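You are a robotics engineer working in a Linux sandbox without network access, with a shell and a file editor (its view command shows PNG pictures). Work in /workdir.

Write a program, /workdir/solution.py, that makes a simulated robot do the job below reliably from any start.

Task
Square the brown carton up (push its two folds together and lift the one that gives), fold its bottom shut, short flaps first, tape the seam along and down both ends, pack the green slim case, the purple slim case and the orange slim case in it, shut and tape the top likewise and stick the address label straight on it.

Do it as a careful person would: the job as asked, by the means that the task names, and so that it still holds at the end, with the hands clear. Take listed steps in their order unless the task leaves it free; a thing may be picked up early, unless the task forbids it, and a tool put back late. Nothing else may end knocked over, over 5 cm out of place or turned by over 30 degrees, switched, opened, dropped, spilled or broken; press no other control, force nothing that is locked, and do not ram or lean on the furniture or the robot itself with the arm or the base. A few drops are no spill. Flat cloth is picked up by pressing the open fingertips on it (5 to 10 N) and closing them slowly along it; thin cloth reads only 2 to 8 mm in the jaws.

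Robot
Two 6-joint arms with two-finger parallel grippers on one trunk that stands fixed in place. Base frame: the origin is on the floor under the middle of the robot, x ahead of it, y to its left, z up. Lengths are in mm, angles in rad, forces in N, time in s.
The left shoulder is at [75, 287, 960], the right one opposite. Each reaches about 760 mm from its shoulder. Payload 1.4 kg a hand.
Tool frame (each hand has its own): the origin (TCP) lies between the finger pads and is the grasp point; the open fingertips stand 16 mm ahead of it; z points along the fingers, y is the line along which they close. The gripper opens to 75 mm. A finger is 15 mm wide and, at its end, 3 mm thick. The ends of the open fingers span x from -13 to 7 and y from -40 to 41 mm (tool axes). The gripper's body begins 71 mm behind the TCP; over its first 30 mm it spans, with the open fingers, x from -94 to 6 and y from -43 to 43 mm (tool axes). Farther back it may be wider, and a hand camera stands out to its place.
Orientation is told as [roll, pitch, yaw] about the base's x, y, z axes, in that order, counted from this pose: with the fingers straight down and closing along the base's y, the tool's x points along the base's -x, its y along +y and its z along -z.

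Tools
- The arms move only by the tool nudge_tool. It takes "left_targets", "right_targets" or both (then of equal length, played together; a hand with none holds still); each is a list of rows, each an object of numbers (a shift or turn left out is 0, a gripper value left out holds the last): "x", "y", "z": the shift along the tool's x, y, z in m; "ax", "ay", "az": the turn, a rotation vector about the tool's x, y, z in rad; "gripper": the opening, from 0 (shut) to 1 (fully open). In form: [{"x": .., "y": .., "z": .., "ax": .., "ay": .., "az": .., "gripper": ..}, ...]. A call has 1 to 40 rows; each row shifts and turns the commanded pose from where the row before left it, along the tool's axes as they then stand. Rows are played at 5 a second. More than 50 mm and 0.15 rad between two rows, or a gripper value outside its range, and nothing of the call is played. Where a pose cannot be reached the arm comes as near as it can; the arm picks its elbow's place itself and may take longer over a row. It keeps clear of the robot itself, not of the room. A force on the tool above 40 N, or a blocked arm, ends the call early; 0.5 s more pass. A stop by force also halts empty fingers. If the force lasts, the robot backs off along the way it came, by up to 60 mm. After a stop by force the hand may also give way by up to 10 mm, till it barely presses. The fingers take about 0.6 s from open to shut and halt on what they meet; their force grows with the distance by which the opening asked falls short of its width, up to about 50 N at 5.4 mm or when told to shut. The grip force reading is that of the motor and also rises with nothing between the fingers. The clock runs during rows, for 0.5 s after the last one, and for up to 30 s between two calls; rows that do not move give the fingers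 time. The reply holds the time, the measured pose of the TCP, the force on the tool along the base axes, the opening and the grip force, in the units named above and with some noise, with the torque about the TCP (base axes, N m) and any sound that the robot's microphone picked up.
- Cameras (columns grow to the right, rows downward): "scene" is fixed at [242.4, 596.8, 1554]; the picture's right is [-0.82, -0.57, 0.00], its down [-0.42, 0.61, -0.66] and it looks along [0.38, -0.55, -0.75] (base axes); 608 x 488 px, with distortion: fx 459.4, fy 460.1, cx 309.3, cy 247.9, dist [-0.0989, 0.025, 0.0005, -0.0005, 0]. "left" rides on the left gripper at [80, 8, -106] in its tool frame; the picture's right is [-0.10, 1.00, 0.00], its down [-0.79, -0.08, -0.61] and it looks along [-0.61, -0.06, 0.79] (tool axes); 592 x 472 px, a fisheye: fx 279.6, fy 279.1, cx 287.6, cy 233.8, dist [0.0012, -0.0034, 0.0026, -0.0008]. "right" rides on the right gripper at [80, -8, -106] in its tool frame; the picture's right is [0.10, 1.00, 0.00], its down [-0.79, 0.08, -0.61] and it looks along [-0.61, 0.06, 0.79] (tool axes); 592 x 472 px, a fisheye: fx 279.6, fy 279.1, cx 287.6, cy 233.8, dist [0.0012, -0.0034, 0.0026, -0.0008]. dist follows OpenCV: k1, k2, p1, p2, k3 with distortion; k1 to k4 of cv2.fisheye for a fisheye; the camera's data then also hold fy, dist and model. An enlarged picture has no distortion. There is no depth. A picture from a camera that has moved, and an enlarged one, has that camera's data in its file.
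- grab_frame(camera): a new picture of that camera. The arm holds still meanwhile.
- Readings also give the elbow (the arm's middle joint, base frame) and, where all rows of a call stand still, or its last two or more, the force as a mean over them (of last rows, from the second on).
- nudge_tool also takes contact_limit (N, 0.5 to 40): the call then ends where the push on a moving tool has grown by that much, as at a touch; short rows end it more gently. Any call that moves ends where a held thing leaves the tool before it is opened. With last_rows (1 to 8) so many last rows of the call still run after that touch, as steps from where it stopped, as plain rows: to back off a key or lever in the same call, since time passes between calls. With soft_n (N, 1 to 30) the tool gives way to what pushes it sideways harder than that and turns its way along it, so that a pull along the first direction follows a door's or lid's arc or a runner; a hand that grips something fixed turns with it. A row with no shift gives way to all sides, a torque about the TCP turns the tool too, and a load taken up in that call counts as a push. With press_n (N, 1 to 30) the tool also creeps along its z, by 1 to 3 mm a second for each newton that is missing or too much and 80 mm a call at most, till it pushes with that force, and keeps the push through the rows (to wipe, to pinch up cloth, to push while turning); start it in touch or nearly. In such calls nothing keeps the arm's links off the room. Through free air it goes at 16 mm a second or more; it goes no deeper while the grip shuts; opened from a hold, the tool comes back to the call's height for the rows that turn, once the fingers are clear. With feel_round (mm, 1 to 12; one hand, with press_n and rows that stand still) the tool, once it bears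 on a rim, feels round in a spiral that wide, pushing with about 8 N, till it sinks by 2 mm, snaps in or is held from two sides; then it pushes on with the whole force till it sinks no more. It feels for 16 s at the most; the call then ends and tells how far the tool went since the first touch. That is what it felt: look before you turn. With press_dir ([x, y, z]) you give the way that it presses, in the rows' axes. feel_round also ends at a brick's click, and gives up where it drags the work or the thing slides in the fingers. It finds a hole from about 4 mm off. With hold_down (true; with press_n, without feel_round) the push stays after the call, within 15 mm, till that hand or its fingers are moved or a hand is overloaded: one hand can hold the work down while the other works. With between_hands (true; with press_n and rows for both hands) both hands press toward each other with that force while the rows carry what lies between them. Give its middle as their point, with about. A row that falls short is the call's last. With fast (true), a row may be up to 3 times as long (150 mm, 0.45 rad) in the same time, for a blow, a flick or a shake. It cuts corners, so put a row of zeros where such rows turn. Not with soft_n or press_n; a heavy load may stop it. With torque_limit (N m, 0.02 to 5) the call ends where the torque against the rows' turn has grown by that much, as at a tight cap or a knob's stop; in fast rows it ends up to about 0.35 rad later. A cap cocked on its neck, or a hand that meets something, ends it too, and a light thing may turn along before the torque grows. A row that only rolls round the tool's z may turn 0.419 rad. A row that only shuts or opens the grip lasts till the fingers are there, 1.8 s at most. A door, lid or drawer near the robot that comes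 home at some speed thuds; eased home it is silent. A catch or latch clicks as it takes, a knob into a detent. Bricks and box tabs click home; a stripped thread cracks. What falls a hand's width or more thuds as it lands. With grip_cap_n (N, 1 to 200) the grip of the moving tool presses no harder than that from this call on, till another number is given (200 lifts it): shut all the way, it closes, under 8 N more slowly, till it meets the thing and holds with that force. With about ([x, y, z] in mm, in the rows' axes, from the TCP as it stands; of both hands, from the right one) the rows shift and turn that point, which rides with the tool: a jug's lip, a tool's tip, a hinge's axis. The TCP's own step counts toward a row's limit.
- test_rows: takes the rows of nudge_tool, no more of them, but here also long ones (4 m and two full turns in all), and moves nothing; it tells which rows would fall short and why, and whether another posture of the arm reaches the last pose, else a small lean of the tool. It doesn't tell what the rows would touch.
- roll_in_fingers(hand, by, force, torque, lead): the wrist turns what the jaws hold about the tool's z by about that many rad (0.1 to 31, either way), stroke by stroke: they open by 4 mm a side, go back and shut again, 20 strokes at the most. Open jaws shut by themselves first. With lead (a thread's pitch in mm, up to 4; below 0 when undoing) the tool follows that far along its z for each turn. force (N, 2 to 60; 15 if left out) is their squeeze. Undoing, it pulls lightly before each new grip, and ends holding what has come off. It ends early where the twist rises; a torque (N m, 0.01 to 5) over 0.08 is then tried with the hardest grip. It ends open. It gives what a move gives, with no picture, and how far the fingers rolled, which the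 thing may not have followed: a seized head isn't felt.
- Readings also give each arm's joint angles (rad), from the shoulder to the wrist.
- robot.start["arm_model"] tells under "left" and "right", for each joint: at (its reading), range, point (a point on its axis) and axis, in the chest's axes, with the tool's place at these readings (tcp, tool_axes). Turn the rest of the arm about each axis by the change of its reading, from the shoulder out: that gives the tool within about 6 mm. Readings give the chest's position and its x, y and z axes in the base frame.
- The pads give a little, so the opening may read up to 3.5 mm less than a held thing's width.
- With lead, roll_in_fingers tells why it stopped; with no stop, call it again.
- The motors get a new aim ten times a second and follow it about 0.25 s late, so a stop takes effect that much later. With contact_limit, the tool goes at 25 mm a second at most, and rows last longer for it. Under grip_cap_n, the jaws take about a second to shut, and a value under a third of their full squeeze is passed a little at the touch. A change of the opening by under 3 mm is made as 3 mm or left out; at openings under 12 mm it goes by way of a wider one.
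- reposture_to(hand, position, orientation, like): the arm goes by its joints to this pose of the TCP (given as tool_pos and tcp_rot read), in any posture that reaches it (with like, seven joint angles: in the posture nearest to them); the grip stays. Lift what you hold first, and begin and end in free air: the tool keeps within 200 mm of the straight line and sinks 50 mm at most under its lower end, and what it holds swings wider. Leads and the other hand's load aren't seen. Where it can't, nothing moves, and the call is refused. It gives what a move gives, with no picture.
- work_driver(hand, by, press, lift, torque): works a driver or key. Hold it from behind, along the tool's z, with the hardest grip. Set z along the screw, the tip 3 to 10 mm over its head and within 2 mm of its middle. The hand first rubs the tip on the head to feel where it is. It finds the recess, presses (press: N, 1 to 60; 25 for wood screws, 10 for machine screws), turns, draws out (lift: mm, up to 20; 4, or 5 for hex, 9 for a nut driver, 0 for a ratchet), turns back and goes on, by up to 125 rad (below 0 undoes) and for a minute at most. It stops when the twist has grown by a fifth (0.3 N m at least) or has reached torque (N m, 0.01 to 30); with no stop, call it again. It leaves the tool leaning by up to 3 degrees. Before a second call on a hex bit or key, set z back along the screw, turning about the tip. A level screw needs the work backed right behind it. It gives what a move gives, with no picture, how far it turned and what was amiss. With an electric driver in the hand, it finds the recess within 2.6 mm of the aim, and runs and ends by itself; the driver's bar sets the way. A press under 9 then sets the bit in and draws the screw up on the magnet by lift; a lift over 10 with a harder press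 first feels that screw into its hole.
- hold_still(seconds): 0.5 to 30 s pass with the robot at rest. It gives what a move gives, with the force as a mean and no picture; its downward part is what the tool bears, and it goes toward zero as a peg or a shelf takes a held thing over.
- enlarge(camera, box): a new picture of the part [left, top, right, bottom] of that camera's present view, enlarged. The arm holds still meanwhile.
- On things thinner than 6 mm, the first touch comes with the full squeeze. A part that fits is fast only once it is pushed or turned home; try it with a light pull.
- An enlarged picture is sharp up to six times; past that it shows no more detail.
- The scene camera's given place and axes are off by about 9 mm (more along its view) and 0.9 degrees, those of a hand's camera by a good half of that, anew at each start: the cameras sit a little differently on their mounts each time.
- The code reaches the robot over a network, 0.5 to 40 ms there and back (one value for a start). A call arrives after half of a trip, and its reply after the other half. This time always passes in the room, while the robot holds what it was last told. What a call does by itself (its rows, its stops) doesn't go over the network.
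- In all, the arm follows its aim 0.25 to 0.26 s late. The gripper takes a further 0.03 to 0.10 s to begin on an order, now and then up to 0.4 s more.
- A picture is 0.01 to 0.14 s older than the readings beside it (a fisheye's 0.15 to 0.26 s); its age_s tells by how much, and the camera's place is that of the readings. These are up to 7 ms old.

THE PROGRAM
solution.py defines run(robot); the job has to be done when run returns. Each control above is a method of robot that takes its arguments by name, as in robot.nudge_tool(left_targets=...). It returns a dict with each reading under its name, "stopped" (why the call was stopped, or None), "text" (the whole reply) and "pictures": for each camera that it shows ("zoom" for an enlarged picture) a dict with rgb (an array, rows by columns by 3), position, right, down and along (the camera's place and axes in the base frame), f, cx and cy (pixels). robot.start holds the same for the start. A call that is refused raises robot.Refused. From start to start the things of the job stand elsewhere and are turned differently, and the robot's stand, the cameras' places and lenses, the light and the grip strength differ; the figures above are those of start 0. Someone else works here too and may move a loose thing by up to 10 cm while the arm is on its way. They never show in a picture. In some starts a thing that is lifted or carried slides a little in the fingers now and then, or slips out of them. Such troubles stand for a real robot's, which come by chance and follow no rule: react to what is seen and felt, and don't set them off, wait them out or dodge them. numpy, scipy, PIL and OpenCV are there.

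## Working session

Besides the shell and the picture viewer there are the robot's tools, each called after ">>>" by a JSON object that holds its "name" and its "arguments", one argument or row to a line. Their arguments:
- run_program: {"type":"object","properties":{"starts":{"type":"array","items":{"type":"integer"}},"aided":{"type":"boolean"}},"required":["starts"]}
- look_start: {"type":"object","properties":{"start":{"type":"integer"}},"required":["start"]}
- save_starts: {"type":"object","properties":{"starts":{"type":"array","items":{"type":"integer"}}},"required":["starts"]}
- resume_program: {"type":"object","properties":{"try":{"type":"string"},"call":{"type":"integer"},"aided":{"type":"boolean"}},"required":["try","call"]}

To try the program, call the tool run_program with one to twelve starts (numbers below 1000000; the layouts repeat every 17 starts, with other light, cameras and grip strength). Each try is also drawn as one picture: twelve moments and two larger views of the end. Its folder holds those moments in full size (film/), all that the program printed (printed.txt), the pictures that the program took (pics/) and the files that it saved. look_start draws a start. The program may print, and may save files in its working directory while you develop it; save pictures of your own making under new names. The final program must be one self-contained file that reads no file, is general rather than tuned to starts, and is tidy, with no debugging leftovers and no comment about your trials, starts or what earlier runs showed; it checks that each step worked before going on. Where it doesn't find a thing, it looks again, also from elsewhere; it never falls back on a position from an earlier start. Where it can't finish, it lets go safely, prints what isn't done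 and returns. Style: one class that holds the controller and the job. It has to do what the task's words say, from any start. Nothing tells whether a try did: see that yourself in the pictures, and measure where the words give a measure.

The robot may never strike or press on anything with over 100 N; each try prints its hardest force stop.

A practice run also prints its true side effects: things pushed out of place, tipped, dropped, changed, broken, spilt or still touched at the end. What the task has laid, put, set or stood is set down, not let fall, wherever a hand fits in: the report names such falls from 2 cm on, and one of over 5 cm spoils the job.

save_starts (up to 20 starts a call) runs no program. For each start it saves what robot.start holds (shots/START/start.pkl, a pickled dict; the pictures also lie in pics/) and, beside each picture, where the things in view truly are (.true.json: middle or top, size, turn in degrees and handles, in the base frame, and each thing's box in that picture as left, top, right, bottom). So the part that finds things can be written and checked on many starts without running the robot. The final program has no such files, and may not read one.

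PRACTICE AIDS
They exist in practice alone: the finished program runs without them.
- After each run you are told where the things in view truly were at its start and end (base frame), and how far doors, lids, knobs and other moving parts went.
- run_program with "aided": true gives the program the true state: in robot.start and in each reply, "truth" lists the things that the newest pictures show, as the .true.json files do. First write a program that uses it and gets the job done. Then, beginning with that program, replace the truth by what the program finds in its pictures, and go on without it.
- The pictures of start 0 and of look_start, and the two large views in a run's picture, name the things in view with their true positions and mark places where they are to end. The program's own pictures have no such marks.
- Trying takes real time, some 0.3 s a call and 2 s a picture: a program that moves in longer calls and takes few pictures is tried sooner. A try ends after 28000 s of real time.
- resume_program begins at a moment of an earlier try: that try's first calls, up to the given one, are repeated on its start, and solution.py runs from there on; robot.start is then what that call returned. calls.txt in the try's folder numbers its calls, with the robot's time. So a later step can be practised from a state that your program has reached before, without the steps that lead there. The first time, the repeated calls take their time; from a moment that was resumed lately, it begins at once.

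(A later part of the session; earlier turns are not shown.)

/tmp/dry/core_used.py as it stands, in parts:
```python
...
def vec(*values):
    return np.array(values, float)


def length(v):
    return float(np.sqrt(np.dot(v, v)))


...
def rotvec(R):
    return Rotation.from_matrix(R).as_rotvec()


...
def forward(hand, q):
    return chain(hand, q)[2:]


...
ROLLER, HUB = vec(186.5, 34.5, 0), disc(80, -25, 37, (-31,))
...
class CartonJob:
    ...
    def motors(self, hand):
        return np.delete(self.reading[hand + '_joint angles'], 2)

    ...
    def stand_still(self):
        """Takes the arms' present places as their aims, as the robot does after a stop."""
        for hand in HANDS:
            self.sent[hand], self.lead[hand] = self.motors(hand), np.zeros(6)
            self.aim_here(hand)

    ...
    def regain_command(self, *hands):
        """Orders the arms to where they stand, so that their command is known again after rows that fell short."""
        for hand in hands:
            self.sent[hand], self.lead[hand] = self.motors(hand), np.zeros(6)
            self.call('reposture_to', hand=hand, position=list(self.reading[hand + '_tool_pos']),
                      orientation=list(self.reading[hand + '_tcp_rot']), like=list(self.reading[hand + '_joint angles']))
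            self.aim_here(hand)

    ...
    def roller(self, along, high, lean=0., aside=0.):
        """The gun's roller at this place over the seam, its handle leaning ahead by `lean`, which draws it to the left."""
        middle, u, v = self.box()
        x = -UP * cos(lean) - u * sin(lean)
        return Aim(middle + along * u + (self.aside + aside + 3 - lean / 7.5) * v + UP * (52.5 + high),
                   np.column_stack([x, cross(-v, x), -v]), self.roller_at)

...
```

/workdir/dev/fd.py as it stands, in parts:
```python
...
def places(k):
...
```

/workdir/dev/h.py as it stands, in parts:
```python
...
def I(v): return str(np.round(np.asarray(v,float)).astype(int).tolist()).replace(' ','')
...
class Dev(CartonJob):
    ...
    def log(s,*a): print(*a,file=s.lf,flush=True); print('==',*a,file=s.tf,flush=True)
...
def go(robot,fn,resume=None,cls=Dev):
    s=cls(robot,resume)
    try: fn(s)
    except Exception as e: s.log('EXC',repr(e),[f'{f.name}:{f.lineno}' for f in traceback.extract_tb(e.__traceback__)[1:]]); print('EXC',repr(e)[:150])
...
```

View /workdir/dev/a.png

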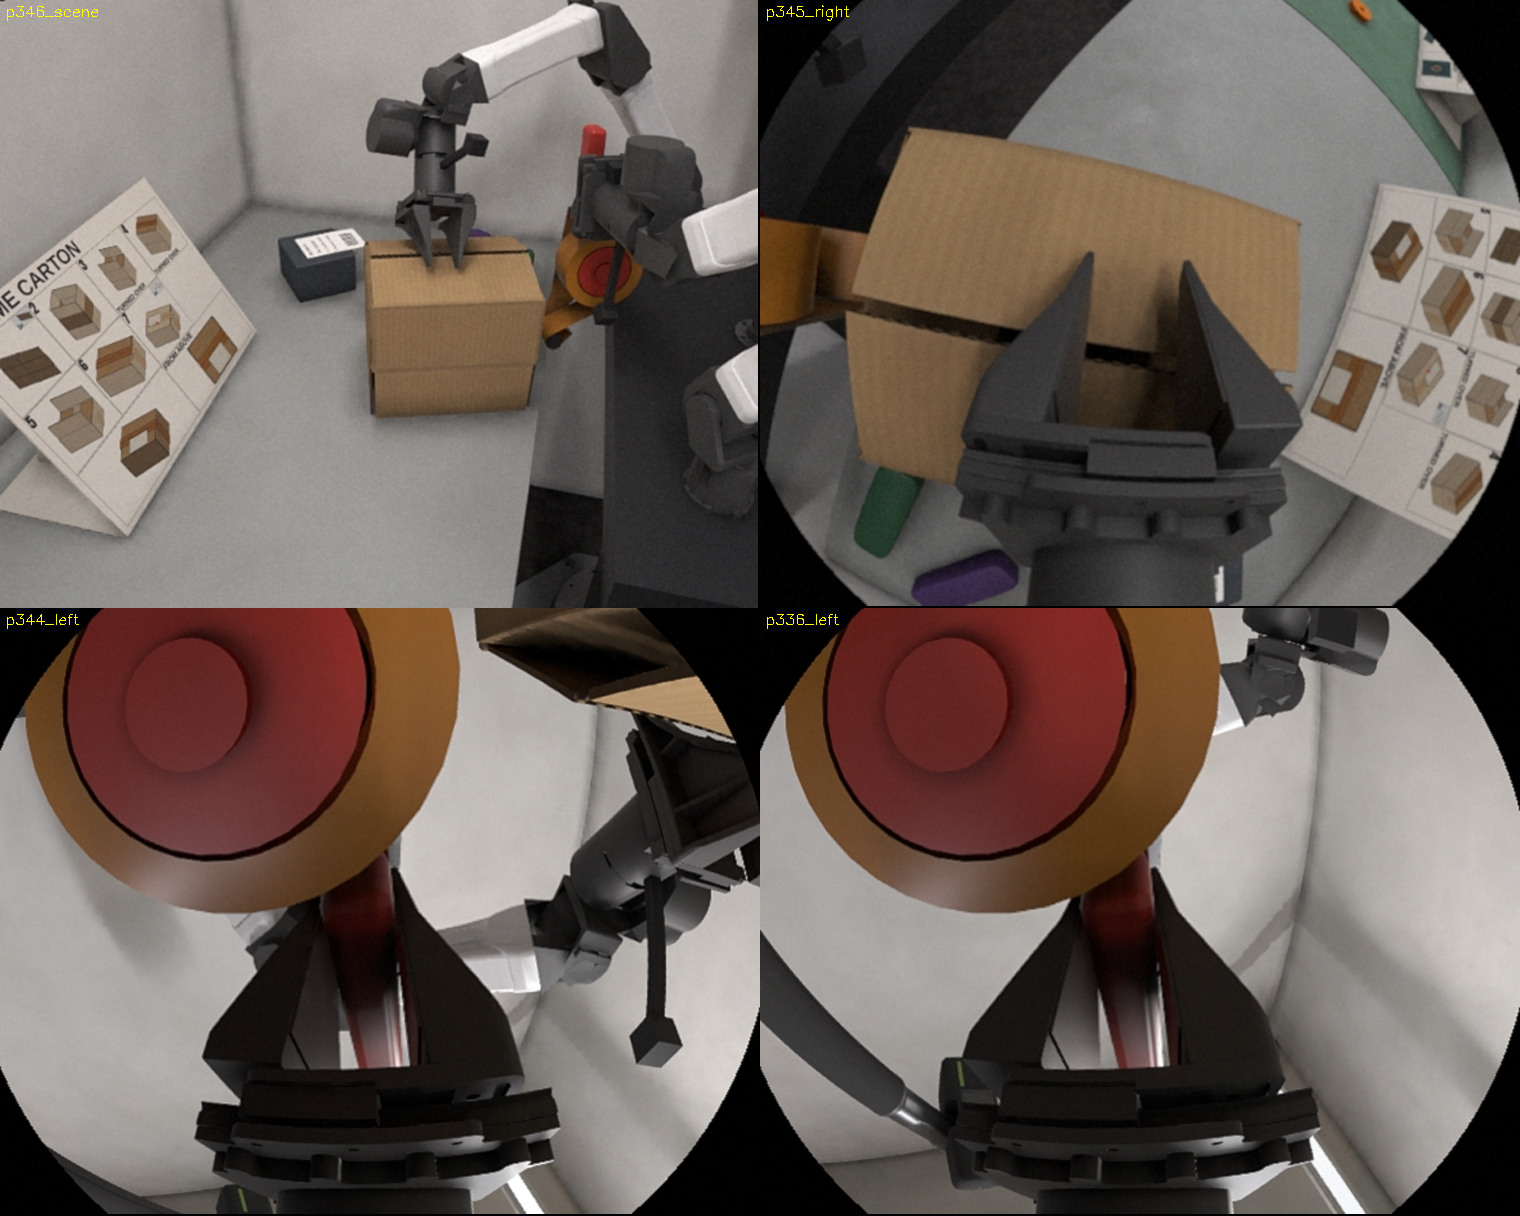

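```bash
cd /workdir; grep -n "follow#3[0-3]" runs/103_start12/trace.txt | cut -c1-120 | tail -3; grep -h "was blocked" runs/*/log.txt | grep -v ERR | cut -c1-130 | sort | uniq -c | sort -rn | head -20
cat > solution.py <<'E'
import sys; sys.path.insert(0,'/workdir/dev')
from h import *
def run(robot):
    def ex(s):
        s.held['left']='tape gun'; s.roller_at=ROLLER+(-7,0,2.8); s.places['carton']=vec(391,50,876.5,21,0,90,90,90,85)
        s.places['carton'][2]=s.table+136.5
        s.regain_command('left'); s.stand_still()
        oc=s.call
        def call(c,**k):
            r=oc(c,**k)
            if c=='nudge_tool':
                p,R=forward('left',s.sent['left']); q=s.motors('left'); p2,R2=forward('left',q)
                s.log('err',I(p-p2),'%.0f'%length(p-p2),'%.3f'%length(rotvec(R@R2.T)),np.round(s.sent['left']-q,3).tolist(),'F',s.reading['left_force'],s.reading['left_wrist_torque'],np.round(q,2).tolist(),r['stopped'])
                if r['stopped']: s.log(r['text'])
            return r
        s.call=call
        for a in [(-110,70,0,110),(-155,40,0,70),(-155,10,0,0),(-155,-20,0,0),(-150,-53,0,0),(-150,-53,0,0),(-150,-40,0,0),(-150,-20,0,0),(-150,-53,0,0),(-150,-53,0,-15),(-150,-53,0,15),(-170,-53,0,0),(-150,40,0,0)]:
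            s.log('AIM',a)
            try: s.go('left',s.roller(*a))
            except RuntimeError as e: s.log('E',e)
    go(robot,ex,('103_start12',379))
E
```

```text
267:follow#309 standing_shape [388,54,877,23,0,90,90,90,84] q [0.94] l [0.0] TRUE [406,45,876,20] B l90 r90 f90 b83 sq90
278:follow#322 standing_shape [389,57,877,23,0,90,90,90,85] q [0.94] l [0.0] TRUE [405,48,876,19] B l90 r90 f90 b86 sq90
      1 EXC RuntimeError('the arms were stopped: stopped in row 2 (right hand): the arm was blocked (hand on something outside); the comma
      1   #478>> stopped in row 10 (left hand): the arm was blocked (hand on something outside); the commanded pose is now the measured on
      1   #472>> stopped in row 5 (left hand): the arm was blocked; the commanded pose is now the measured one
      1   #470>> stopped in row 5 (left hand): the arm was blocked; the commanded pose is now the measured one
      1   #468>> stopped in row 5 (left hand): the arm was blocked; the commanded pose is now the measured one
      1   #466>> stopped in row 10 (left hand): the arm was blocked; the commanded pose is now the measured one
      1   #439>> stopped in row 2 (right hand): the arm was blocked (hand on something outside); the commanded pose is now the measured on
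      1   #343>> stopped in row 5 (left hand): the arm was blocked; the commanded pose is now the measured one
      1   #341>> stopped in row 5 (left hand): the arm was blocked; the commanded pose is now the measured one
      1   #339>> stopped in row 5 (left hand): the arm was blocked; the commanded pose is now the measured one
      1   #337>> stopped in row 10 (left hand): the arm was blocked; the commanded pose is now the measured one
      1   #305>> stopped in row 3 (left hand): the arm was blocked; the commanded pose is now the measured one
      1      >> stopped in row 9 (left hand): the arm was blocked; the commanded pose is now the measured one
      1      >> stopped in row 7 (right hand): the arm was blocked (hand on something outside); the commanded pose is now the measured one
      1      >> stopped in row 29 (right hand): the arm was blocked (forearm on something outside); the commanded pose is now the measured
      1      >> stopped in row 24 (left hand): the arm was blocked; the commanded pose is now the measured one
      1      >> stopped in row 19 (left hand): the arm was blocked (hand on something outside); the commanded pose is now the measured one
```

>>> {"name": "resume_program", "arguments": {
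  "try": "103_start12",
  "call": 336,
  "aided": true
}}

```text
start 12: the program ran to its end; ended at 526 s after 14 calls; force stops 0; side effects: parcel gun is still touched; parcel back bottom is still touched; parcel front bottom is still touched; picture: runs/104_start12/film.png
truly, at the start (base frame, mm): brown carton middle [471.0, 208.0, 742.0], turned -73.0 degrees; green slim case middle [318.0, -255.0, 759.0], turned 87.0 degrees; brown carton inside top [428.0, 195.0, 828.0], turned -73.0 degrees; purple slim case middle [437.0, -316.0, 759.0], turned -121.0 degrees; orange slim case middle [492.0, -133.0, 759.0], turned 26.0 degrees; address label middle [651.0, -179.0, 815.0], turned -50.0 degrees; brown carton front bottom flap middle [381.0, 181.0, 742.0], turned to 0.0 degrees (shut 90.0, open 0.0); brown carton left bottom flap middle [378.0, 206.0, 749.0], turned to 0.0 degrees (shut 90.0, open 0.0); brown carton back bottom flap middle [431.0, 18.0, 752.0], turned to 0.0 degrees (shut 90.0, open 0.0); brown carton right bottom flap middle [442.0, -5.0, 745.0], turned to -0.0 degrees (shut 90.0, open 0.0); brown carton left wall middle [464.0, 232.0, 749.0], turned to 2.0 degrees (shut 90.0, open 0.0); brown carton back wall middle [520.0, 45.0, 752.0], turned to 178.0 degrees (shut 90.0, open 0.0); brown carton left top flap middle [550.0, 258.0, 749.0], turned to 0.0 degrees (shut 90.0, open 0.0); brown carton front top flap middle [561.0, 235.0, 742.0], turned to 0.0 degrees (shut 90.0, open 0.0); brown carton back top flap middle [610.0, 73.0, 752.0], turned to 0.0 degrees (shut 90.0, open 0.0); label feeder middle [671.0, -162.0, 777.0], turned -50.0 degrees
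truly, at the end (base frame, mm): brown carton middle [375.0, 133.0, 876.0], turned -160.0 degrees; green slim case middle [318.0, -255.0, 759.0], turned 87.0 degrees; brown carton inside top [404.0, 51.0, 921.0], turned -160.0 degrees; purple slim case middle [437.0, -316.0, 759.0], turned -121.0 degrees; address label middle [651.0, -179.0, 815.0], turned -50.0 degrees; brown carton front bottom flap middle [389.0, 93.0, 938.0], turned to 75.7 degrees (shut 90.0, open 0.0); red tape gun middle [206.0, -20.0, 1123.0], turned -66.0 degrees; brown carton back bottom flap middle [419.0, 8.0, 938.0], turned to 74.9 degrees (shut 90.0, open 0.0); brown carton right bottom flap middle [339.0, 27.0, 924.0], turned to 88.9 degrees (shut 90.0, open 0.0); brown carton left bottom flap middle [469.0, 74.0, 924.0], turned to 89.0 degrees (shut 90.0, open 0.0); brown carton back wall middle [433.0, -31.0, 876.0], turned to 90.3 degrees (shut 90.0, open 0.0); brown carton right wall middle [299.0, 13.0, 876.0], turned to 89.7 degrees (shut 90.0, open 0.0); brown carton left wall middle [509.0, 89.0, 876.0], turned to 89.7 degrees (shut 90.0, open 0.0); brown carton front top flap middle [375.0, 131.0, 783.0], turned to 1.6 degrees (shut 90.0, open 0.0); brown carton right top flap middle [300.0, 13.0, 787.0], turned to 1.2 degrees (shut 90.0, open 0.0); brown carton left top flap middle [509.0, 89.0, 787.0], turned to 0.0 degrees (shut 90.0, open 0.0)
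truly, parts that move: brown carton front bottom flap turns from 90 (shut) to 0 (open) degrees: 0 at the start, -2.2 to 90.3 on the way, 75.7 at the end; brown carton left bottom flap turns from 90 (shut) to 0 (open) degrees: 0 at the start, -0.1 to 112.8 on the way, 89 at the end; brown carton back bottom flap turns from 90 (shut) to 0 (open) degrees: 0 at the start, -4.2 to 90.3 on the way, 74.9 at the end; brown carton right bottom flap turns from 90 (shut) to 0 (open) degrees: -0 at the start, -0.5 to 118.3 on the way, 88.9 at the end; brown carton left wall turns from 90 (shut) to 0 (open) degrees: 2 at the start, 2 to 133.5 on the way, 89.7 at the end; brown carton back wall turns from 90 (shut) to 0 (open) degrees: 178 at the start, 46.5 to 178 on the way, 90.3 at the end; brown carton left top flap turns from 90 (shut) to 0 (open) degrees: 0 at the start, 0 to 0 on the way, 0 at the end; brown carton front top flap turns from 90 (shut) to 0 (open) degrees: 0 at the start, -1.8 to 6.1 on the way, 1.6 at the end
```

```bash
cd /workdir; cut -c1-220 runs/104_start12/log.txt; grep -l "#466>> stopped in row 10" runs/*/log.txt; grep -B3 -A3 "#466>>" $(grep -l "#466>> stopped in row 10" runs/*/log.txt | sed s/log.txt/trace.txt/) | cut -c1-170
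```

```text
AIM (-110, 70, 0, 110)
err [-1,0,9] 9 0.059 [-0.011, -0.004, 0.007, -0.061, -0.021, 0.001] F [-2.3, -1.9, -0.8] [0.04, 0.03, 0.09] [0.42, -0.96, 2.3, 0.07, 0.74, -0.01] None
AIM (-155, 40, 0, 70)
  #382>> stopped in row 4 (left hand): the arm was blocked; the commanded pose is now the measured one
err [-1,4,40] 40 0.159 [0.012, -0.02, -0.005, -0.136, 0.033, 0.019] F [0.8, 1.1, -2.0] [-0.15, -0.1, -0.02] [0.97, -0.96, 2.44, 0.0, 1.28, -0.03] stopped in row 4 (left hand): the arm was blocked; the commanded pose is n
clock: 508.7
left_tool_pos: [179.5, 42.4, 1169.9]
left_tcp_rot: [2.557, -1.471, 2.463]
left_force: [0.8, 1.1, -2.0]
left_wrist_torque: [-0.15, -0.1, -0.02]
left_grip_width: 21.8
left_grip_force: 56.8
left_joint angles: [0.97, -0.955, 0.0, 2.44, 0.0, 1.278, -0.03]
left_elbow: [-50.1, 460.9, 1112.1]
right_tool_pos: [396.0, 71.8, 949.0]
right_tcp_rot: [0.223, 0.567, -0.939]
right_force: [-0.4, -0.6, 2.5]
right_wrist_torque: [-0.13, 0.01, -0.02]
right_grip_width: 0.0
right_grip_force: 44.2
right_joint angles: [0.581, 0.684, 0.0, 1.248, 0.977, 1.007, 1.655]
right_elbow: [216.1, -197.1, 1165.1]
left joints allow a turn about the tool's z of: [1.92, -1.92]
chest position: [-0.1, -0.2, 960.1]
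chest axes: [[1.0, 0.0, 0.0], [0.0, 1.0, 0.0], [0.0, 0.0, 1.0]]
stops so far: 1
stopped in row 4 (left hand): the arm was blocked; the commanded pose is now the measured one
E the arms were stopped: stopped in row 4 (left hand): the arm was blocked; the commanded pose is now the measured one
AIM (-155, 10, 0, 0)
  #383>> stopped in row 5 (left hand): the arm was blocked; the commanded pose is now the measured one
err [1,3,27] 27 0.119 [0.001, -0.01, 0.011, -0.119, 0.021, 0.027] F [1.1, 0.7, -1.5] [-0.12, -0.07, -0.02] [1.08, -0.67, 2.48, -0.38, 1.39, -0.0] stopped in row 5 (left hand): the arm was blocked; the commanded pose is n
clock: 510.7
left_tool_pos: [198.4, -23.1, 1156.1]
left_tcp_rot: [2.921, -1.435, 2.101]
left_force: [1.1, 0.7, -1.5]
left_wrist_torque: [-0.12, -0.07, -0.02]
left_grip_width: 21.8
left_grip_force: 57.0
left_joint angles: [1.082, -0.668, 0.0, 2.477, -0.375, 1.391, -0.005]
left_elbow: [-6.9, 427.1, 1166.9]
right_tool_pos: [395.1, 73.6, 952.1]
right_tcp_rot: [0.23, 0.585, -0.93]
right_force: [0.5, 0.1, 1.8]
right_wrist_torque: [-0.07, -0.03, 0.01]
right_grip_width: 0.0
right_grip_force: 43.9
right_joint angles: [0.581, 0.684, 0.0, 1.246, 0.972, 0.988, 1.655]
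right_elbow: [216.1, -197.1, 1165.1]
left joints allow a turn about the tool's z of: [1.92, -1.92]
chest position: [-0.1, -0.2, 960.1]
chest axes: [[1.0, 0.0, 0.0], [0.0, 1.0, 0.0], [0.0, 0.0, 1.0]]
stops so far: 2
stopped in row 5 (left hand): the arm was blocked; the commanded pose is now the measured one
E the arms were stopped: stopped in row 5 (left hand): the arm was blocked; the commanded pose is now the measured one
AIM (-155, -20, 0, 0)
  #384>> stopped in row 4 (left hand): the arm was blocked; the commanded pose is now the measured one
err [4,4,40] 40 0.148 [-0.013, -0.012, -0.01, -0.126, 0.011, 0.024] F [-0.1, 0.2, -1.2] [-0.1, -0.08, 0.02] [1.08, -0.65, 2.61, -0.5, 1.4, -0.0] stopped in row 4 (left hand): the arm was blocked; the commanded pose is no
clock: 512.5
left_tool_pos: [201.2, -21.9, 1113.6]
left_tcp_rot: [2.953, -1.464, 2.084]
left_force: [-0.1, 0.2, -1.2]
left_wrist_torque: [-0.1, -0.08, 0.02]
left_grip_width: 21.8
left_grip_force: 57.1
left_joint angles: [1.079, -0.653, 0.0, 2.613, -0.496, 1.401, -0.002]
left_elbow: [-5.8, 423.9, 1170.1]
right_tool_pos: [394.8, 75.2, 954.4]
right_tcp_rot: [0.237, 0.6, -0.925]
right_force: [0.3, -1.3, 2.4]
right_wrist_torque: [-0.11, -0.02, -0.02]
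right_grip_width: 0.0
right_grip_force: 44.1
right_joint angles: [0.581, 0.682, 0.0, 1.246, 0.969, 0.972, 1.655]
right_elbow: [215.8, -198.0, 1165.1]
left joints allow a turn about the tool's z of: [1.92, -1.92]
chest position: [-0.1, -0.2, 960.1]
chest axes: [[1.0, 0.0, 0.0], [0.0, 1.0, 0.0], [0.0, 0.0, 1.0]]
stops so far: 3
stopped in row 4 (left hand): the arm was blocked; the commanded pose is now the measured one
E the arms were stopped: stopped in row 4 (left hand): the arm was blocked; the commanded pose is now the measured one
AIM (-150, -53, 0, 0)
  #385>> stopped in row 3 (left hand): the arm was blocked; the commanded pose is now the measured one
err [-1,2,37] 37 0.146 [-0.005, -0.015, -0.003, -0.129, -0.012, 0.001] F [0.2, -0.6, -1.9] [-0.14, -0.08, -0.01] [1.04, -0.6, 2.72, -0.66, 1.36, -0.01] stopped in row 3 (left hand): the arm was blocked; the commanded pos
clock: 514.2
left_tool_pos: [207.2, -20.4, 1082.7]
left_tcp_rot: [2.824, -1.459, 2.206]
left_force: [0.2, -0.6, -1.9]
left_wrist_torque: [-0.14, -0.08, -0.01]
left_grip_width: 21.8
left_grip_force: 57.7
left_joint angles: [1.044, -0.602, 0.0, 2.723, -0.658, 1.361, -0.012]
left_elbow: [-5.2, 412.2, 1177.9]
right_tool_pos: [394.2, 76.1, 956.3]
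right_tcp_rot: [0.243, 0.611, -0.92]
right_force: [2.3, -0.4, 2.0]
right_wrist_torque: [-0.18, 0.02, -0.03]
right_grip_width: 0.0
right_grip_force: 43.5
right_joint angles: [0.581, 0.682, 0.0, 1.246, 0.967, 0.962, 1.655]
right_elbow: [215.8, -198.0, 1165.1]
left joints allow a turn about the tool's z of: [1.92, -1.92]
chest position: [-0.1, -0.2, 960.1]
chest axes: [[1.0, 0.0, 0.0], [0.0, 1.0, 0.0], [0.0, 0.0, 1.0]]
stops so far: 4
stopped in row 3 (left hand): the arm was blocked; the commanded pose is now the measured one
E the arms were stopped: stopped in row 3 (left hand): the arm was blocked; the commanded pose is now the measured one
AIM (-150, -53, 0, 0)
  #386>> stopped in row 3 (left hand): the arm was blocked; the commanded pose is now the measured one
err [-1,3,36] 36 0.136 [0.004, -0.019, -0.006, -0.113, 0.018, 0.022] F [0.9, 0.2, -1.1] [-0.13, -0.05, -0.01] [1.05, -0.64, 2.73, -0.67, 1.37, 0.0] stopped in row 3 (left hand): the arm was blocked; the commanded pose is
clock: 515.8
left_tool_pos: [202.8, -17.5, 1096.3]
left_tcp_rot: [2.932, -1.416, 2.096]
left_force: [0.9, 0.2, -1.1]
left_wrist_torque: [-0.13, -0.05, -0.01]
left_grip_width: 21.8
left_grip_force: 57.0
left_joint angles: [1.052, -0.637, 0.0, 2.726, -0.674, 1.367, 0.0]
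left_elbow: [-8.3, 419.0, 1172.1]
right_tool_pos: [392.4, 78.0, 959.9]
right_tcp_rot: [0.246, 0.635, -0.911]
right_force: [0.1, 0.2, 1.2]
right_wrist_torque: [-0.17, -0.05, 0.02]
right_grip_width: 0.0
right_grip_force: 43.6
right_joint angles: [0.581, 0.682, 0.0, 1.246, 0.965, 0.937, 1.655]
right_elbow: [215.8, -198.0, 1165.1]
left joints allow a turn about the tool's z of: [1.92, -1.92]
chest position: [-0.1, -0.2, 960.1]
chest axes: [[1.0, 0.0, 0.0], [0.0, 1.0, 0.0], [0.0, 0.0, 1.0]]
stops so far: 5
stopped in row 3 (left hand): the arm was blocked; the commanded pose is now the measured one
E the arms were stopped: stopped in row 3 (left hand): the arm was blocked; the commanded pose is now the measured one
AIM (-150, -40, 0, 0)
err [1,3,39] 39 0.109 [-0.006, -0.022, -0.044, -0.044, 0.004, 0.008] F [-0.1, -1.5, -8.3] [-0.02, -0.06, -0.01] [1.04, -0.66, 2.68, -0.64, 1.36, -0.02] None
AIM (-150, -20, 0, 0)
err [1,3,37] 37 0.094 [-0.008, -0.011, -0.051, -0.033, 0.002, 0.008] F [-0.5, -1.4, -7.2] [-0.05, -0.1, -0.02] [1.05, -0.69, 2.62, -0.55, 1.37, -0.02] None
AIM (-150, -53, 0, 0)
  #389>> stopped in row 3 (left hand): the arm was blocked; the commanded pose is now the measured one
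err [3,2,39] 39 0.149 [-0.006, -0.011, -0.011, -0.126, 0.006, -0.004] F [-0.9, 0.4, -1.9] [-0.11, -0.07, 0.01] [1.04, -0.61, 2.73, -0.66, 1.36, -0.01] stopped in row 3 (left hand): the arm was blocked; the commanded pose
clock: 519.5
left_tool_pos: [206.2, -19.4, 1080.8]
left_tcp_rot: [2.873, -1.461, 2.159]
left_force: [-0.9, 0.4, -1.9]
left_wrist_torque: [-0.11, -0.07, 0.01]
left_grip_width: 21.8
left_grip_force: 57.1
left_joint angles: [1.045, -0.606, 0.0, 2.731, -0.661, 1.363, -0.007]
left_elbow: [-6.2, 412.9, 1177.0]
right_tool_pos: [392.5, 78.4, 960.9]
right_tcp_rot: [0.25, 0.639, -0.909]
right_force: [0.4, -0.8, 1.6]
right_wrist_torque: [-0.19, -0.03, -0.02]
right_grip_width: 0.0
right_grip_force: 43.9
right_joint angles: [0.579, 0.682, 0.0, 1.244, 0.965, 0.932, 1.655]
right_elbow: [215.8, -198.0, 1165.1]
left joints allow a turn about the tool's z of: [1.92, -1.92]
chest position: [-0.1, -0.2, 960.1]
chest axes: [[1.0, 0.0, 0.0], [0.0, 1.0, 0.0], [0.0, 0.0, 1.0]]
stops so far: 6
stopped in row 3 (left hand): the arm was blocked; the commanded pose is now the measured one
E the arms were stopped: stopped in row 3 (left hand): the arm was blocked; the commanded pose is now the measured one
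AIM (-150, -53, 0, -15)
  #390>> stopped in row 3 (left hand): the arm was blocked; the commanded pose is now the measured one
err [1,-3,54] 54 0.171 [0.006, -0.004, -0.048, -0.12, 0.016, 0.024] F [-0.1, 0.7, -2.1] [-0.07, -0.1, 0.02] [1.06, -0.53, 2.7, -0.72, 1.38, -0.0] stopped in row 3 (left hand): the arm was blocked; the commanded pose is n
clock: 521.1
left_tool_pos: [209.4, -33.0, 1083.3]
left_tcp_rot: [2.939, -1.452, 2.092]
left_force: [-0.1, 0.7, -2.1]
left_wrist_torque: [-0.07, -0.1, 0.02]
left_grip_width: 21.8
left_grip_force: 57.3
left_joint angles: [1.065, -0.529, 0.0, 2.7, -0.717, 1.384, -0.002]
left_elbow: [4.9, 399.2, 1187.9]
right_tool_pos: [392.0, 78.7, 961.5]
right_tcp_rot: [0.25, 0.642, -0.908]
right_force: [-0.7, 0.3, 1.5]
right_wrist_torque: [-0.15, -0.04, -0.05]
right_grip_width: 0.0
right_grip_force: 43.8
right_joint angles: [0.581, 0.682, 0.0, 1.244, 0.965, 0.929, 1.655]
right_elbow: [215.8, -198.0, 1165.1]
left joints allow a turn about the tool's z of: [1.92, -1.92]
chest position: [-0.1, -0.2, 960.1]
chest axes: [[1.0, 0.0, 0.0], [0.0, 1.0, 0.0], [0.0, 0.0, 1.0]]
stops so far: 7
stopped in row 3 (left hand): the arm was blocked; the commanded pose is now the measured one
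E the arms were stopped: stopped in row 3 (left hand): the arm was blocked; the commanded pose is now the measured one
AIM (-150, -53, 0, 15)
err [-1,3,16] 16 0.049 [-0.008, -0.022, -0.008, -0.021, -0.01, 0.013] F [0.6, -4.6, -1.6] [-0.02, -0.12, 0.08] [1.03, -0.72, 2.76, -0.67, 1.34, -0.02] None
AIM (-170, -53, 0, 0)
  #392>> stopped in row 2 (left hand): the arm was blocked; the commanded pose is now the measured one
err [3,-2,64] 64 0.200 [0.001, -0.005, -0.062, -0.132, 0.017, 0.006] F [-0.4, 0.4, -2.0] [-0.16, 0.0, 0.03] [1.16, -0.63, 2.75, -0.65, 1.48, -0.02] stopped in row 2 (left hand): the arm was blocked; the commanded pose is
clock: 523.7
left_tool_pos: [183.7, -24.9, 1073.5]
left_tcp_rot: [2.866, -1.477, 2.161]
left_force: [-0.4, 0.4, -2.0]
left_wrist_torque: [-0.16, 0.0, 0.03]
left_grip_width: 21.8
left_grip_force: 57.0
left_joint angles: [1.164, -0.628, 0.0, 2.754, -0.646, 1.477, -0.017]
left_elbow: [7.0, 424.0, 1174.0]
right_tool_pos: [392.0, 79.2, 962.3]
right_tcp_rot: [0.253, 0.646, -0.906]
right_force: [-0.3, -0.3, 1.3]
right_wrist_torque: [-0.18, -0.08, -0.01]
right_grip_width: 0.0
right_grip_force: 44.0
right_joint angles: [0.579, 0.681, 0.0, 1.244, 0.963, 0.925, 1.655]
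right_elbow: [215.8, -198.0, 1165.1]
left joints allow a turn about the tool's z of: [1.92, -1.92]
chest position: [-0.1, -0.2, 960.1]
chest axes: [[1.0, 0.0, 0.0], [0.0, 1.0, 0.0], [0.0, 0.0, 1.0]]
stops so far: 8
stopped in row 2 (left hand): the arm was blocked; the commanded pose is now the measured one
E the arms were stopped: stopped in row 2 (left hand): the arm was blocked; the commanded pose is now the measured one
AIM (-150, 40, 0, 0)
err [3,-3,23] 24 0.047 [-0.012, 0.03, -0.058, -0.02, -0.012, 0.022] F [-2.0, 0.9, -8.2] [-0.05, -0.16, 0.08] [1.05, -0.7, 2.39, -0.32, 1.36, 0.0] None
runs/103_start12/log.txt
#463 t675 fetch_gun:1286<seal:1440<g:138 l p[388,379,892] e[-2,-2,-3] r[0,1,0] F[-1,0,1] g22 m0.48
#464 t679 tape_near_end:1353<g:138<seal:1441 l p[249,110,1003] e[-2,1,4] r[0,-1,0] F[2,-4,-2] g22 m0.35
    gun [-3.8  0.   0.6] q0.90
==   #466>> stopped in row 10 (left hand): the arm was blocked; the commanded pose is now the measured one
#466 t682 tape_near_end:1355<g:138<seal:1441 l p[225,-35,1042] e[0,0,0] r[0,0,0] F[0,0,-4] g22 m0.31
== ERR #466 the arms were stopped: stopped in row 10 (left hand): the arm was blocked; the commanded pose is now the measured one ['tape_near_end:1355', 'go:707', 'move:3
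==   #468>> stopped in row 5 (left hand): the arm was blocked; the commanded pose is now the measured one
```

```bash
cd /workdir; cat > solution.py <<'E'
import sys; sys.path.insert(0,'/workdir/dev')
from h import *
def run(robot):
    def ex(s):
        s.held['left']='tape gun'; s.roller_at=ROLLER+(-7,0,2.8); s.places['carton']=vec(391,50,876.5,21,0,90,90,90,85)
        s.places['carton'][2]=s.table+136.5
        s.regain_command('left'); s.stand_still()
        oc=s.call
        def call(c,**k):
            r=oc(c,**k)
            if c=='nudge_tool':
                p,R=forward('left',s.sent['left']); q=s.motors('left'); p2,R2=forward('left',q)
                s.log('err',I(p-p2),'%.0f'%length(p-p2),'%.3f'%length(rotvec(R@R2.T)),I(1000*(s.sent['left']-q)),'F',s.reading['left_force'],'%.1f'%length(vec(*s.reading['left_force'])),s.reading['left_wrist_torque'],I(100*q),'STOP' if r['stopped'] else '')
            return r
        s.call=call
        def tr(*a,**k):
            try: s.go('left',*a,**k); return True
            except RuntimeError as e: return False
        for base in [(-160,40),(-190,60)]:
          for name,d in (('down',(0,-1,0)),('up',(0,1,0)),('left',(0,0,1)),('back',(-1,0,0))):
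            s.log('AIM',base,name)
            tr(s.roller(base[0],base[1]-25),s.roller(*base))
            for i in range(1,6):
                if not tr(s.roller(base[0]+d[0]*i*2,base[1]+d[1]*i*2,0,d[2]*i*2)): break
        s.log('rest variants')
        for k in (dict(rest=0),dict(rest=4),dict(contact_limit=40),dict(step=5),dict(fast=True)):
            s.log(k); tr(s.roller(-160,15),s.roller(-160,40)); tr(s.roller(-160,0),**k)
    go(robot,ex,('103_start12',379))
E
```

```text
(no output)
```

>>> {"name": "resume_program", "arguments": {
  "try": "103_start12",
  "call": 336,
  "aided": false
}}

```text
start 12: the program ran to its end; ended at 556 s after 37 calls; force stops 0; side effects: parcel gun is still touched; parcel back bottom is still touched; parcel front bottom is still touched; parcel gun does not stay where it was left; picture: runs/105_start12/film.png
truly, at the start (base frame, mm): brown carton middle [471.0, 208.0, 742.0], turned -73.0 degrees; green slim case middle [318.0, -255.0, 759.0], turned 87.0 degrees; brown carton inside top [428.0, 195.0, 828.0], turned -73.0 degrees; purple slim case middle [437.0, -316.0, 759.0], turned -121.0 degrees; orange slim case middle [492.0, -133.0, 759.0], turned 26.0 degrees; address label middle [651.0, -179.0, 815.0], turned -50.0 degrees; brown carton front bottom flap middle [381.0, 181.0, 742.0], turned to 0.0 degrees (shut 90.0, open 0.0); brown carton left bottom flap middle [378.0, 206.0, 749.0], turned to 0.0 degrees (shut 90.0, open 0.0); brown carton back bottom flap middle [431.0, 18.0, 752.0], turned to 0.0 degrees (shut 90.0, open 0.0); brown carton right bottom flap middle [442.0, -5.0, 745.0], turned to -0.0 degrees (shut 90.0, open 0.0); brown carton left wall middle [464.0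, 232.0, 749.0], turned to 2.0 degrees (shut 90.0, open 0.0); brown carton back wall middle [520.0, 45.0, 752.0], turned to 178.0 degrees (shut 90.0, open 0.0); brown carton left top flap middle [550.0, 258.0, 749.0], turned to 0.0 degrees (shut 90.0, open 0.0); brown carton front top flap middle [561.0, 235.0, 742.0], turned to 0.0 degrees (shut 90.0, open 0.0); brown carton back top flap middle [610.0, 73.0, 752.0], turned to 0.0 degrees (shut 90.0, open 0.0); label feeder middle [671.0, -162.0, 777.0], turned -50.0 degrees
truly, at the end (base frame, mm): brown carton middle [375.0, 133.0, 876.0], turned -160.0 degrees; green slim case middle [318.0, -255.0, 759.0], turned 87.0 degrees; brown carton inside top [404.0, 51.0, 921.0], turned -160.0 degrees; purple slim case middle [437.0, -316.0, 759.0], turned -121.0 degrees; address label middle [651.0, -179.0, 815.0], turned -50.0 degrees; brown carton front bottom flap middle [389.0, 94.0, 940.0], turned to 73.0 degrees (shut 90.0, open 0.0); red tape gun middle [200.0, -22.0, 1072.0], turned -70.0 degrees; brown carton back bottom flap middle [419.0, 8.0, 940.0], turned to 72.0 degrees (shut 90.0, open 0.0); brown carton right bottom flap middle [340.0, 27.0, 924.0], turned to 88.8 degrees (shut 90.0, open 0.0); brown carton left bottom flap middle [469.0, 74.0, 924.0], turned to 88.9 degrees (shut 90.0, open 0.0); brown carton back wall middle [433.0, -31.0, 876.0], turned to 90.4 degrees (shut 90.0, open 0.0); brown carton right wall middle [299.0, 13.0, 876.0], turned to 89.6 degrees (shut 90.0, open 0.0); brown carton left wall middle [509.0, 89.0, 876.0], turned to 89.6 degrees (shut 90.0, open 0.0); brown carton front top flap middle [376.0, 131.0, 783.0], turned to 1.9 degrees (shut 90.0, open 0.0); brown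 carton right top flap middle [300.0, 13.0, 787.0], turned to 1.1 degrees (shut 90.0, open 0.0); brown carton left top flap middle [509.0, 89.0, 787.0], turned to 0.0 degrees (shut 90.0, open 0.0)
truly, parts that move: brown carton front bottom flap turns from 90 (shut) to 0 (open) degrees: 0 at the start, 0 to 90.3 on the way, 73 at the end; brown carton left bottom flap turns from 90 (shut) to 0 (open) degrees: 0 at the start, 0 to 90 on the way, 88.9 at the end; brown carton back bottom flap turns from 90 (shut) to 0 (open) degrees: 0 at the start, 0 to 85.6 on the way, 72 at the end; brown carton right bottom flap turns from 90 (shut) to 0 (open) degrees: -0 at the start, -0 to 90 on the way, 88.8 at the end; brown carton left wall turns from 90 (shut) to 0 (open) degrees: 2 at the start, 2 to 89.6 on the way, 89.6 at the end; brown carton back wall turns from 90 (shut) to 0 (open) degrees: 178 at the start, 90.4 to 178 on the way, 90.4 at the end; brown carton left top flap turns from 90 (shut) to 0 (open) degrees: 0 at the start, 0 to 0 on the way, 0 at the end; brown carton front top flap turns from 90 (shut) to 0 (open) degrees: 0 at the start, 0 to 4.4 on the way, 1.9 at the end
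```

```bash
cd /workdir; grep -v ">>" runs/105_start12/log.txt | cut -c1-150
```

```text
AIM (-160, 40) down
err [-2,4,30] 30 0.095 [6,-15,-24,-55,18,24] F [1.1, 2.6, -5.9] 6.5 [-0.11, -0.02, -0.08] [110,-66,236,-28,142,-4] 
err [-3,6,41] 41 0.170 [8,-29,13,-155,20,17] F [1.0, 0.1, -1.3] 1.6 [-0.12, -0.08, 0.01] [110,-66,236,-23,142,-3] STOP
AIM (-160, 40) up
err [1,5,29] 29 0.074 [-8,-9,-45,-16,8,34] F [-1.1, 0.5, -7.1] 7.2 [-0.06, -0.22, -0.04] [110,-67,238,-32,143,-1] 
err [0,5,34] 34 0.084 [-8,-10,-53,-18,8,34] F [-0.4, 1.2, -9.0] 9.1 [-0.04, -0.18, -0.04] [110,-66,238,-31,143,-1] 
err [0,5,34] 34 0.084 [-8,-9,-55,-17,8,34] F [-0.5, 0.4, -8.6] 8.6 [-0.07, -0.18, -0.01] [110,-66,237,-31,143,-1] 
err [0,5,36] 36 0.086 [-7,-8,-59,-17,8,32] F [-1.4, 2.0, -9.4] 9.7 [0.0, -0.22, -0.01] [110,-66,237,-30,143,-1] 
err [0,5,35] 35 0.085 [-8,-7,-57,-19,8,32] F [0.2, 0.8, -9.5] 9.5 [-0.05, -0.17, -0.04] [110,-66,236,-29,143,-1] 
err [1,5,35] 36 0.085 [-8,-5,-59,-18,8,32] F [-0.8, 1.5, -8.9] 9.1 [-0.05, -0.23, -0.01] [110,-66,235,-28,143,-1] 
AIM (-160, 40) left
err [2,2,29] 29 0.063 [-8,5,-61,-4,6,29] F [-1.6, 2.5, -8.9] 9.4 [-0.05, -0.18, -0.03] [110,-68,240,-34,143,-1] 
err [-2,8,41] 41 0.131 [-15,-28,-25,-80,-17,22] F [0.1, 0.2, -2.1] 2.1 [-0.1, -0.05, -0.03] [111,-70,240,-25,143,0] STOP
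AIM (-160, 40) back
err [-2,3,29] 29 0.070 [-7,-4,-48,-18,-18,5] F [-1.3, -0.4, -7.1] 7.2 [-0.09, -0.05, 0.04] [110,-67,238,-32,142,-2] 
err [-5,6,49] 50 0.145 [14,-25,-47,-73,21,-2] F [0.6, 1.6, -1.7] 2.4 [-0.11, -0.07, -0.05] [111,-67,239,-26,143,-1] STOP
AIM (-190, 60) down
err [1,2,28] 28 0.077 [-12,6,-50,-23,-2,39] F [0.4, 2.8, -8.4] 8.9 [-0.11, -0.15, -0.03] [129,-68,230,-24,161,-2] 
err [0,6,40] 41 0.152 [-10,-19,-11,-117,-1,31] F [0.4, -0.1, -1.3] 1.4 [-0.08, -0.05, -0.01] [129,-67,231,-19,161,-1] STOP
AIM (-190, 60) up
err [-1,3,30] 30 0.081 [-8,1,-47,-30,-9,32] F [-2.0, 1.9, -7.8] 8.3 [-0.06, -0.16, 0.06] [127,-67,230,-23,158,-1] 
err [-1,3,33] 33 0.088 [-10,1,-54,-30,-11,32] F [-1.2, 1.8, -8.4] 8.7 [-0.08, -0.15, 0.1] [127,-67,230,-23,158,-1] 
err [-1,3,34] 34 0.088 [-8,2,-57,-28,-11,32] F [-2.6, 2.0, -9.1] 9.7 [-0.08, -0.18, 0.02] [127,-67,229,-22,158,-1] 
err [-1,3,34] 34 0.089 [-8,1,-55,-30,-9,32] F [-1.5, 3.1, -8.6] 9.3 [-0.03, -0.16, 0.04] [127,-67,228,-21,158,-1] 
err [-1,3,34] 34 0.089 [-8,1,-56,-28,-9,32] F [-1.4, 1.5, -9.3] 9.5 [-0.06, -0.18, 0.07] [127,-66,227,-21,158,-1] 
err [-1,3,34] 34 0.090 [-8,2,-55,-32,-9,32] F [-1.7, 1.9, -9.1] 9.5 [-0.08, -0.18, 0.05] [127,-66,226,-20,158,-1] 
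AIM (-190, 60) left
err [-1,2,29] 29 0.078 [-8,3,-47,-30,-11,27] F [-0.7, 1.5, -8.4] 8.6 [-0.09, -0.15, 0.04] [127,-67,230,-23,158,0] 
err [-2,8,37] 38 0.131 [-7,-27,-13,-89,-9,20] F [-0.3, 0.4, -1.5] 1.6 [-0.1, -0.09, 0.01] [127,-69,230,-17,158,0] STOP
AIM (-190, 60) back
err [3,5,29] 30 0.083 [-6,-4,-38,-39,15,5] F [-1.9, 1.4, -7.4] 7.8 [-0.07, -0.08, -0.08] [126,-67,229,-22,159,-2] 
err [0,4,29] 29 0.082 [0,-6,-36,-39,7,6] F [-0.5, 2.2, -6.7] 7.1 [-0.04, -0.06, -0.04] [129,-66,229,-23,161,-2] 
err [-1,4,30] 30 0.085 [7,-7,-36,-41,14,6] F [1.6, 2.0, -7.5] 7.9 [-0.05, 0.0, -0.1] [129,-66,229,-23,161,-2] 
err [-1,6,48] 48 0.152 [4,-14,-38,-99,10,5] F [1.0, -0.5, -2.5] 2.7 [-0.09, -0.08, -0.01] [131,-66,229,-18,163,-2] STOP
rest variants
{'rest': 0}
err [-3,2,26] 26 0.058 [-5,-2,-48,-7,-18,19] F [-1.0, 1.9, -7.0] 7.3 [0.01, -0.13, 0.05] [110,-67,238,-33,142,0] 
err [-2,5,37] 37 0.137 [-8,-22,-6,-109,-12,6] F [-0.1, -0.2, -1.3] 1.3 [-0.14, -0.08, 0.02] [110,-68,253,-42,142,2] STOP
{'rest': 4}
err [3,2,31] 31 0.085 [-5,3,-43,-44,15,6] F [-0.4, 2.8, -7.4] 7.9 [-0.11, -0.09, -0.08] [110,-68,238,-30,142,-2] 
err [3,4,44] 45 0.166 [-8,-10,-13,-142,11,3] F [0.0, 0.0, -2.0] 2.0 [-0.07, -0.11, -0.03] [110,-69,254,-39,143,-1] STOP
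{'contact_limit': 40}
err [-3,1,27] 27 0.071 [-7,-1,-41,-27,-18,32] F [0.1, 0.4, -7.2] 7.2 [-0.05, -0.18, 0.09] [110,-68,238,-31,142,-1] 
err [-1,2,34] 35 0.132 [-5,-8,-6,-119,-5,20] F [-1.0, 0.8, -0.6] 1.4 [-0.09, -0.06, 0.02] [110,-69,253,-41,141,0] STOP
{'step': 5}
err [-1,1,27] 27 0.063 [8,1,-48,-16,17,5] F [1.5, 0.8, -7.2] 7.4 [-0.09, -0.06, -0.05] [110,-68,238,-32,142,-2] 
err [-1,2,32] 32 0.125 [8,-7,-6,-111,13,-2] F [-0.4, -0.4, -2.0] 2.1 [-0.1, -0.07, 0.01] [110,-69,253,-42,143,-1] STOP
{'fast': True}
err [-3,2,30] 30 0.074 [-8,-1,-50,-21,-19,34] F [0.2, 0.3, -7.4] 7.4 [-0.04, -0.18, 0.08] [110,-68,238,-32,142,-1] 
err [-2,2,32] 32 0.120 [-8,-6,-10,-105,-18,22] F [-0.4, 0.2, -2.1] 2.1 [-0.07, -0.11, 0.02] [110,-69,254,-43,142,0] STOP
```

```bash
cd /workdir
grep -n "drag_flat\|spot flat" runs/103_start11/trace.txt | cut -c1-150 | grep -v " r p\[" | head -50; grep -n "   gun" runs/103_start11/trace.txt
```

```text
30:spot flat carton [532,135,739,-18] d[-4,-14,0] q0.95
37:spot flat carton [531,137,740,-18] d[-5,-12,0] q0.94
38:spot flat carton [531,136,739,-18] d[-4,-14,0] q0.95
39:#69 t130 come_to:876<drag_flat:941<g:138<set_up:1078 l p[550,298,821] e[3,0,2] r[0,-1,0] F[0,0,0] g0 m0.44
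41:spot flat carton [530,133,737,-19] d[-5,-16,-1] q0.98
42:#73 t132 drag_flat:942<g:138<set_up:1078 l p[550,295,759] e[2,0,2] r[0,0,0] F[0,0,0] g0 m0.57
44:#74 t134 touch:747<drag_flat:943<g:138<set_up:1078 l p[552,294,750] e[4,-1,5] r[0,-1,0] F[0,0,-1] g0 m0.58
46:#75 t135 touch:752<drag_flat:943<g:138<set_up:1078 l p[549,295,750] e[0,-1,0] r[0,0,-1] F[0,0,-6] g0 m0.57
48:#76 t138 drag_flat:947<g:138<set_up:1078 l p[405,322,749] e[-1,3,-1] r[1,0,0] F[-2,0,-6] g0 m0.46
50:#77 t140 lift_off:957<drag_flat:949<g:138<set_up:1078 l p[404,323,808] e[0,1,-1] r[1,0,0] F[0,0,1] g0 m0.46
52:#78 t145 park:759<drag_flat:951<g:138<set_up:1078 l p[231,366,1000] e[0,0,3] r[1,-1,0] F[1,0,-2] g0 m0.17
54:spot flat carton [450,166,739,4] d[-4,-11,-1] q0.95
55:spot flat carton [450,166,739,4] d[-4,-10,0] q0.95
56:#87 t154 come_to:876<drag_flat:941<g:138<set_up:1078 l p[404,323,816] e[1,0,-2] r[0,0,0] F[-1,0,2] g0 m0.43
58:spot flat carton [450,162,735,4] d[-4,-15,-1] q0.99
59:#91 t156 drag_flat:942<g:138<set_up:1078 l p[404,317,756] e[-1,-2,-1] r[0,0,0] F[0,1,1] g0 m0.44
61:#92 t158 touch:747<drag_flat:943<g:138<set_up:1078 l p[405,317,749] e[0,-2,4] r[0,0,0] F[1,0,-3] g0 m0.44
63:#93 t159 touch:752<drag_flat:943<g:138<set_up:1078 l p[405,317,749] e[1,-2,0] r[0,0,0] F[0,0,-5] g0 m0.44
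65:#94 t160 drag_flat:947<g:138<set_up:1078 l p[405,317,749] e[0,-1,0] r[0,0,0] F[0,0,-6] g0 m0.46
67:#95 t162 lift_off:957<drag_flat:949<g:138<set_up:1078 l p[404,313,810] e[-1,-4,1] r[0,0,0] F[0,1,0] g0 m0.46
69:#96 t167 park:759<drag_flat:951<g:138<set_up:1078 l p[232,367,1000] e[1,2,3] r[1,-1,0] F[1,0,-2] g0 m0.17
71:spot flat carton [450,165,738,4] d[-5,-11,0] q0.95
72:spot flat carton [451,165,737,4] d[-3,-12,-1] q0.96
73:#105 t175 come_to:876<drag_flat:941<g:138<set_up:1078 l p[404,321,819] e[-1,-1,0] r[0,0,0] F[0,0,0] g0 m0.45
75:spot flat carton [449,162,735,4] d[-5,-15,-1] q0.99
76:#109 t178 drag_flat:942<g:138<set_up:1078 l p[401,316,756] e[-2,-3,0] r[0,0,0] F[0,0,0] g0 m0.44
78:#110 t179 touch:747<drag_flat:943<g:138<set_up:1078 l p[403,317,749] e[-1,-3,4] r[0,0,0] F[1,0,-3] g0 m0.44
80:#111 t180 touch:752<drag_flat:943<g:138<set_up:1078 l p[405,317,749] e[1,-2,1] r[0,0,0] F[0,0,-6] g0 m0.44
82:#112 t181 drag_flat:947<g:138<set_up:1078 l p[404,316,749] e[-2,-2,0] r[0,1,0] F[0,0,-6] g0 m0.46
84:#113 t183 lift_off:957<drag_flat:949<g:138<set_up:1078 l p[403,314,807] e[-1,-3,-3] r[0,0,0] F[-1,1,2] g0 m0.45
86:#114 t188 park:759<drag_flat:951<g:138<set_up:1078 l p[230,365,999] e[-1,0,2] r[1,-1,0] F[1,0,-2] g0 m0.17
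88:spot flat carton [450,165,739,4] d[-5,-11,-1] q0.95
89:spot flat carton [449,165,739,4] d[-5,-11,-1] q0.95
90:#123 t196 come_to:876<drag_flat:941<g:138<set_up:1078 l p[403,322,817] e[0,-1,-2] r[0,0,0] F[0,1,1] g0 m0.44
92:spot flat carton [448,161,735,3] d[-6,-15,-2] q0.99
93:#127 t199 drag_flat:942<g:138<set_up:1078 l p[403,318,755] e[-1,-1,-2] r[0,0,0] F[0,0,1] g0 m0.44
95:#128 t200 touch:747<drag_flat:943<g:138<set_up:1078 l p[405,318,749] e[0,0,4] r[0,0,0] F[1,-1,-3] g0 m0.44
97:#129 t201 touch:752<drag_flat:943<g:138<set_up:1078 l p[406,318,749] e[2,0,0] r[0,0,0] F[0,0,-6] g0 m0.44
99:#130 t202 drag_flat:947<g:138<set_up:1078 l p[405,318,749] e[-1,-1,0] r[0,1,0] F[0,0,-6] g0 m0.47
101:#131 t204 lift_off:957<drag_flat:949<g:138<set_up:1078 l p[405,314,808] e[-1,-4,0] r[0,0,0] F[0,1,1] g0 m0.46
103:#132 t209 park:759<drag_flat:951<g:138<set_up:1078 l p[231,365,1000] e[0,0,3] r[1,-1,0] F[1,0,-2] g0 m0.17
105:== ERR #134 the flat carton could not be slid into place ['drag_flat:952'] TRUE [454,176,747,5] B l0 r-0 f0 b0 sq2 T l0 r-0 f0 b
113:spot flat carton [449,165,739,4] d[-5,-12,-1] q0.95
114:-- drag_flat None
115:spot flat carton [450,165,739,4] d[-4,-12,-1] q0.95
118:spot flat carton [450,166,744,3] d[-4,-10,-2] q0.94
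321:    gun [0. 0. 0.] q0.46
374:    gun [-5.   0.   1.9] q1.00
398:    gun [-5.1  0.   2.2] q1.00
559:    gun [-2.6  0.   2.1] q0.98
583:    gun [-2.   0.   3.8] q1.00
643:    gun [-3.4  0.   2.6] q0.99
```

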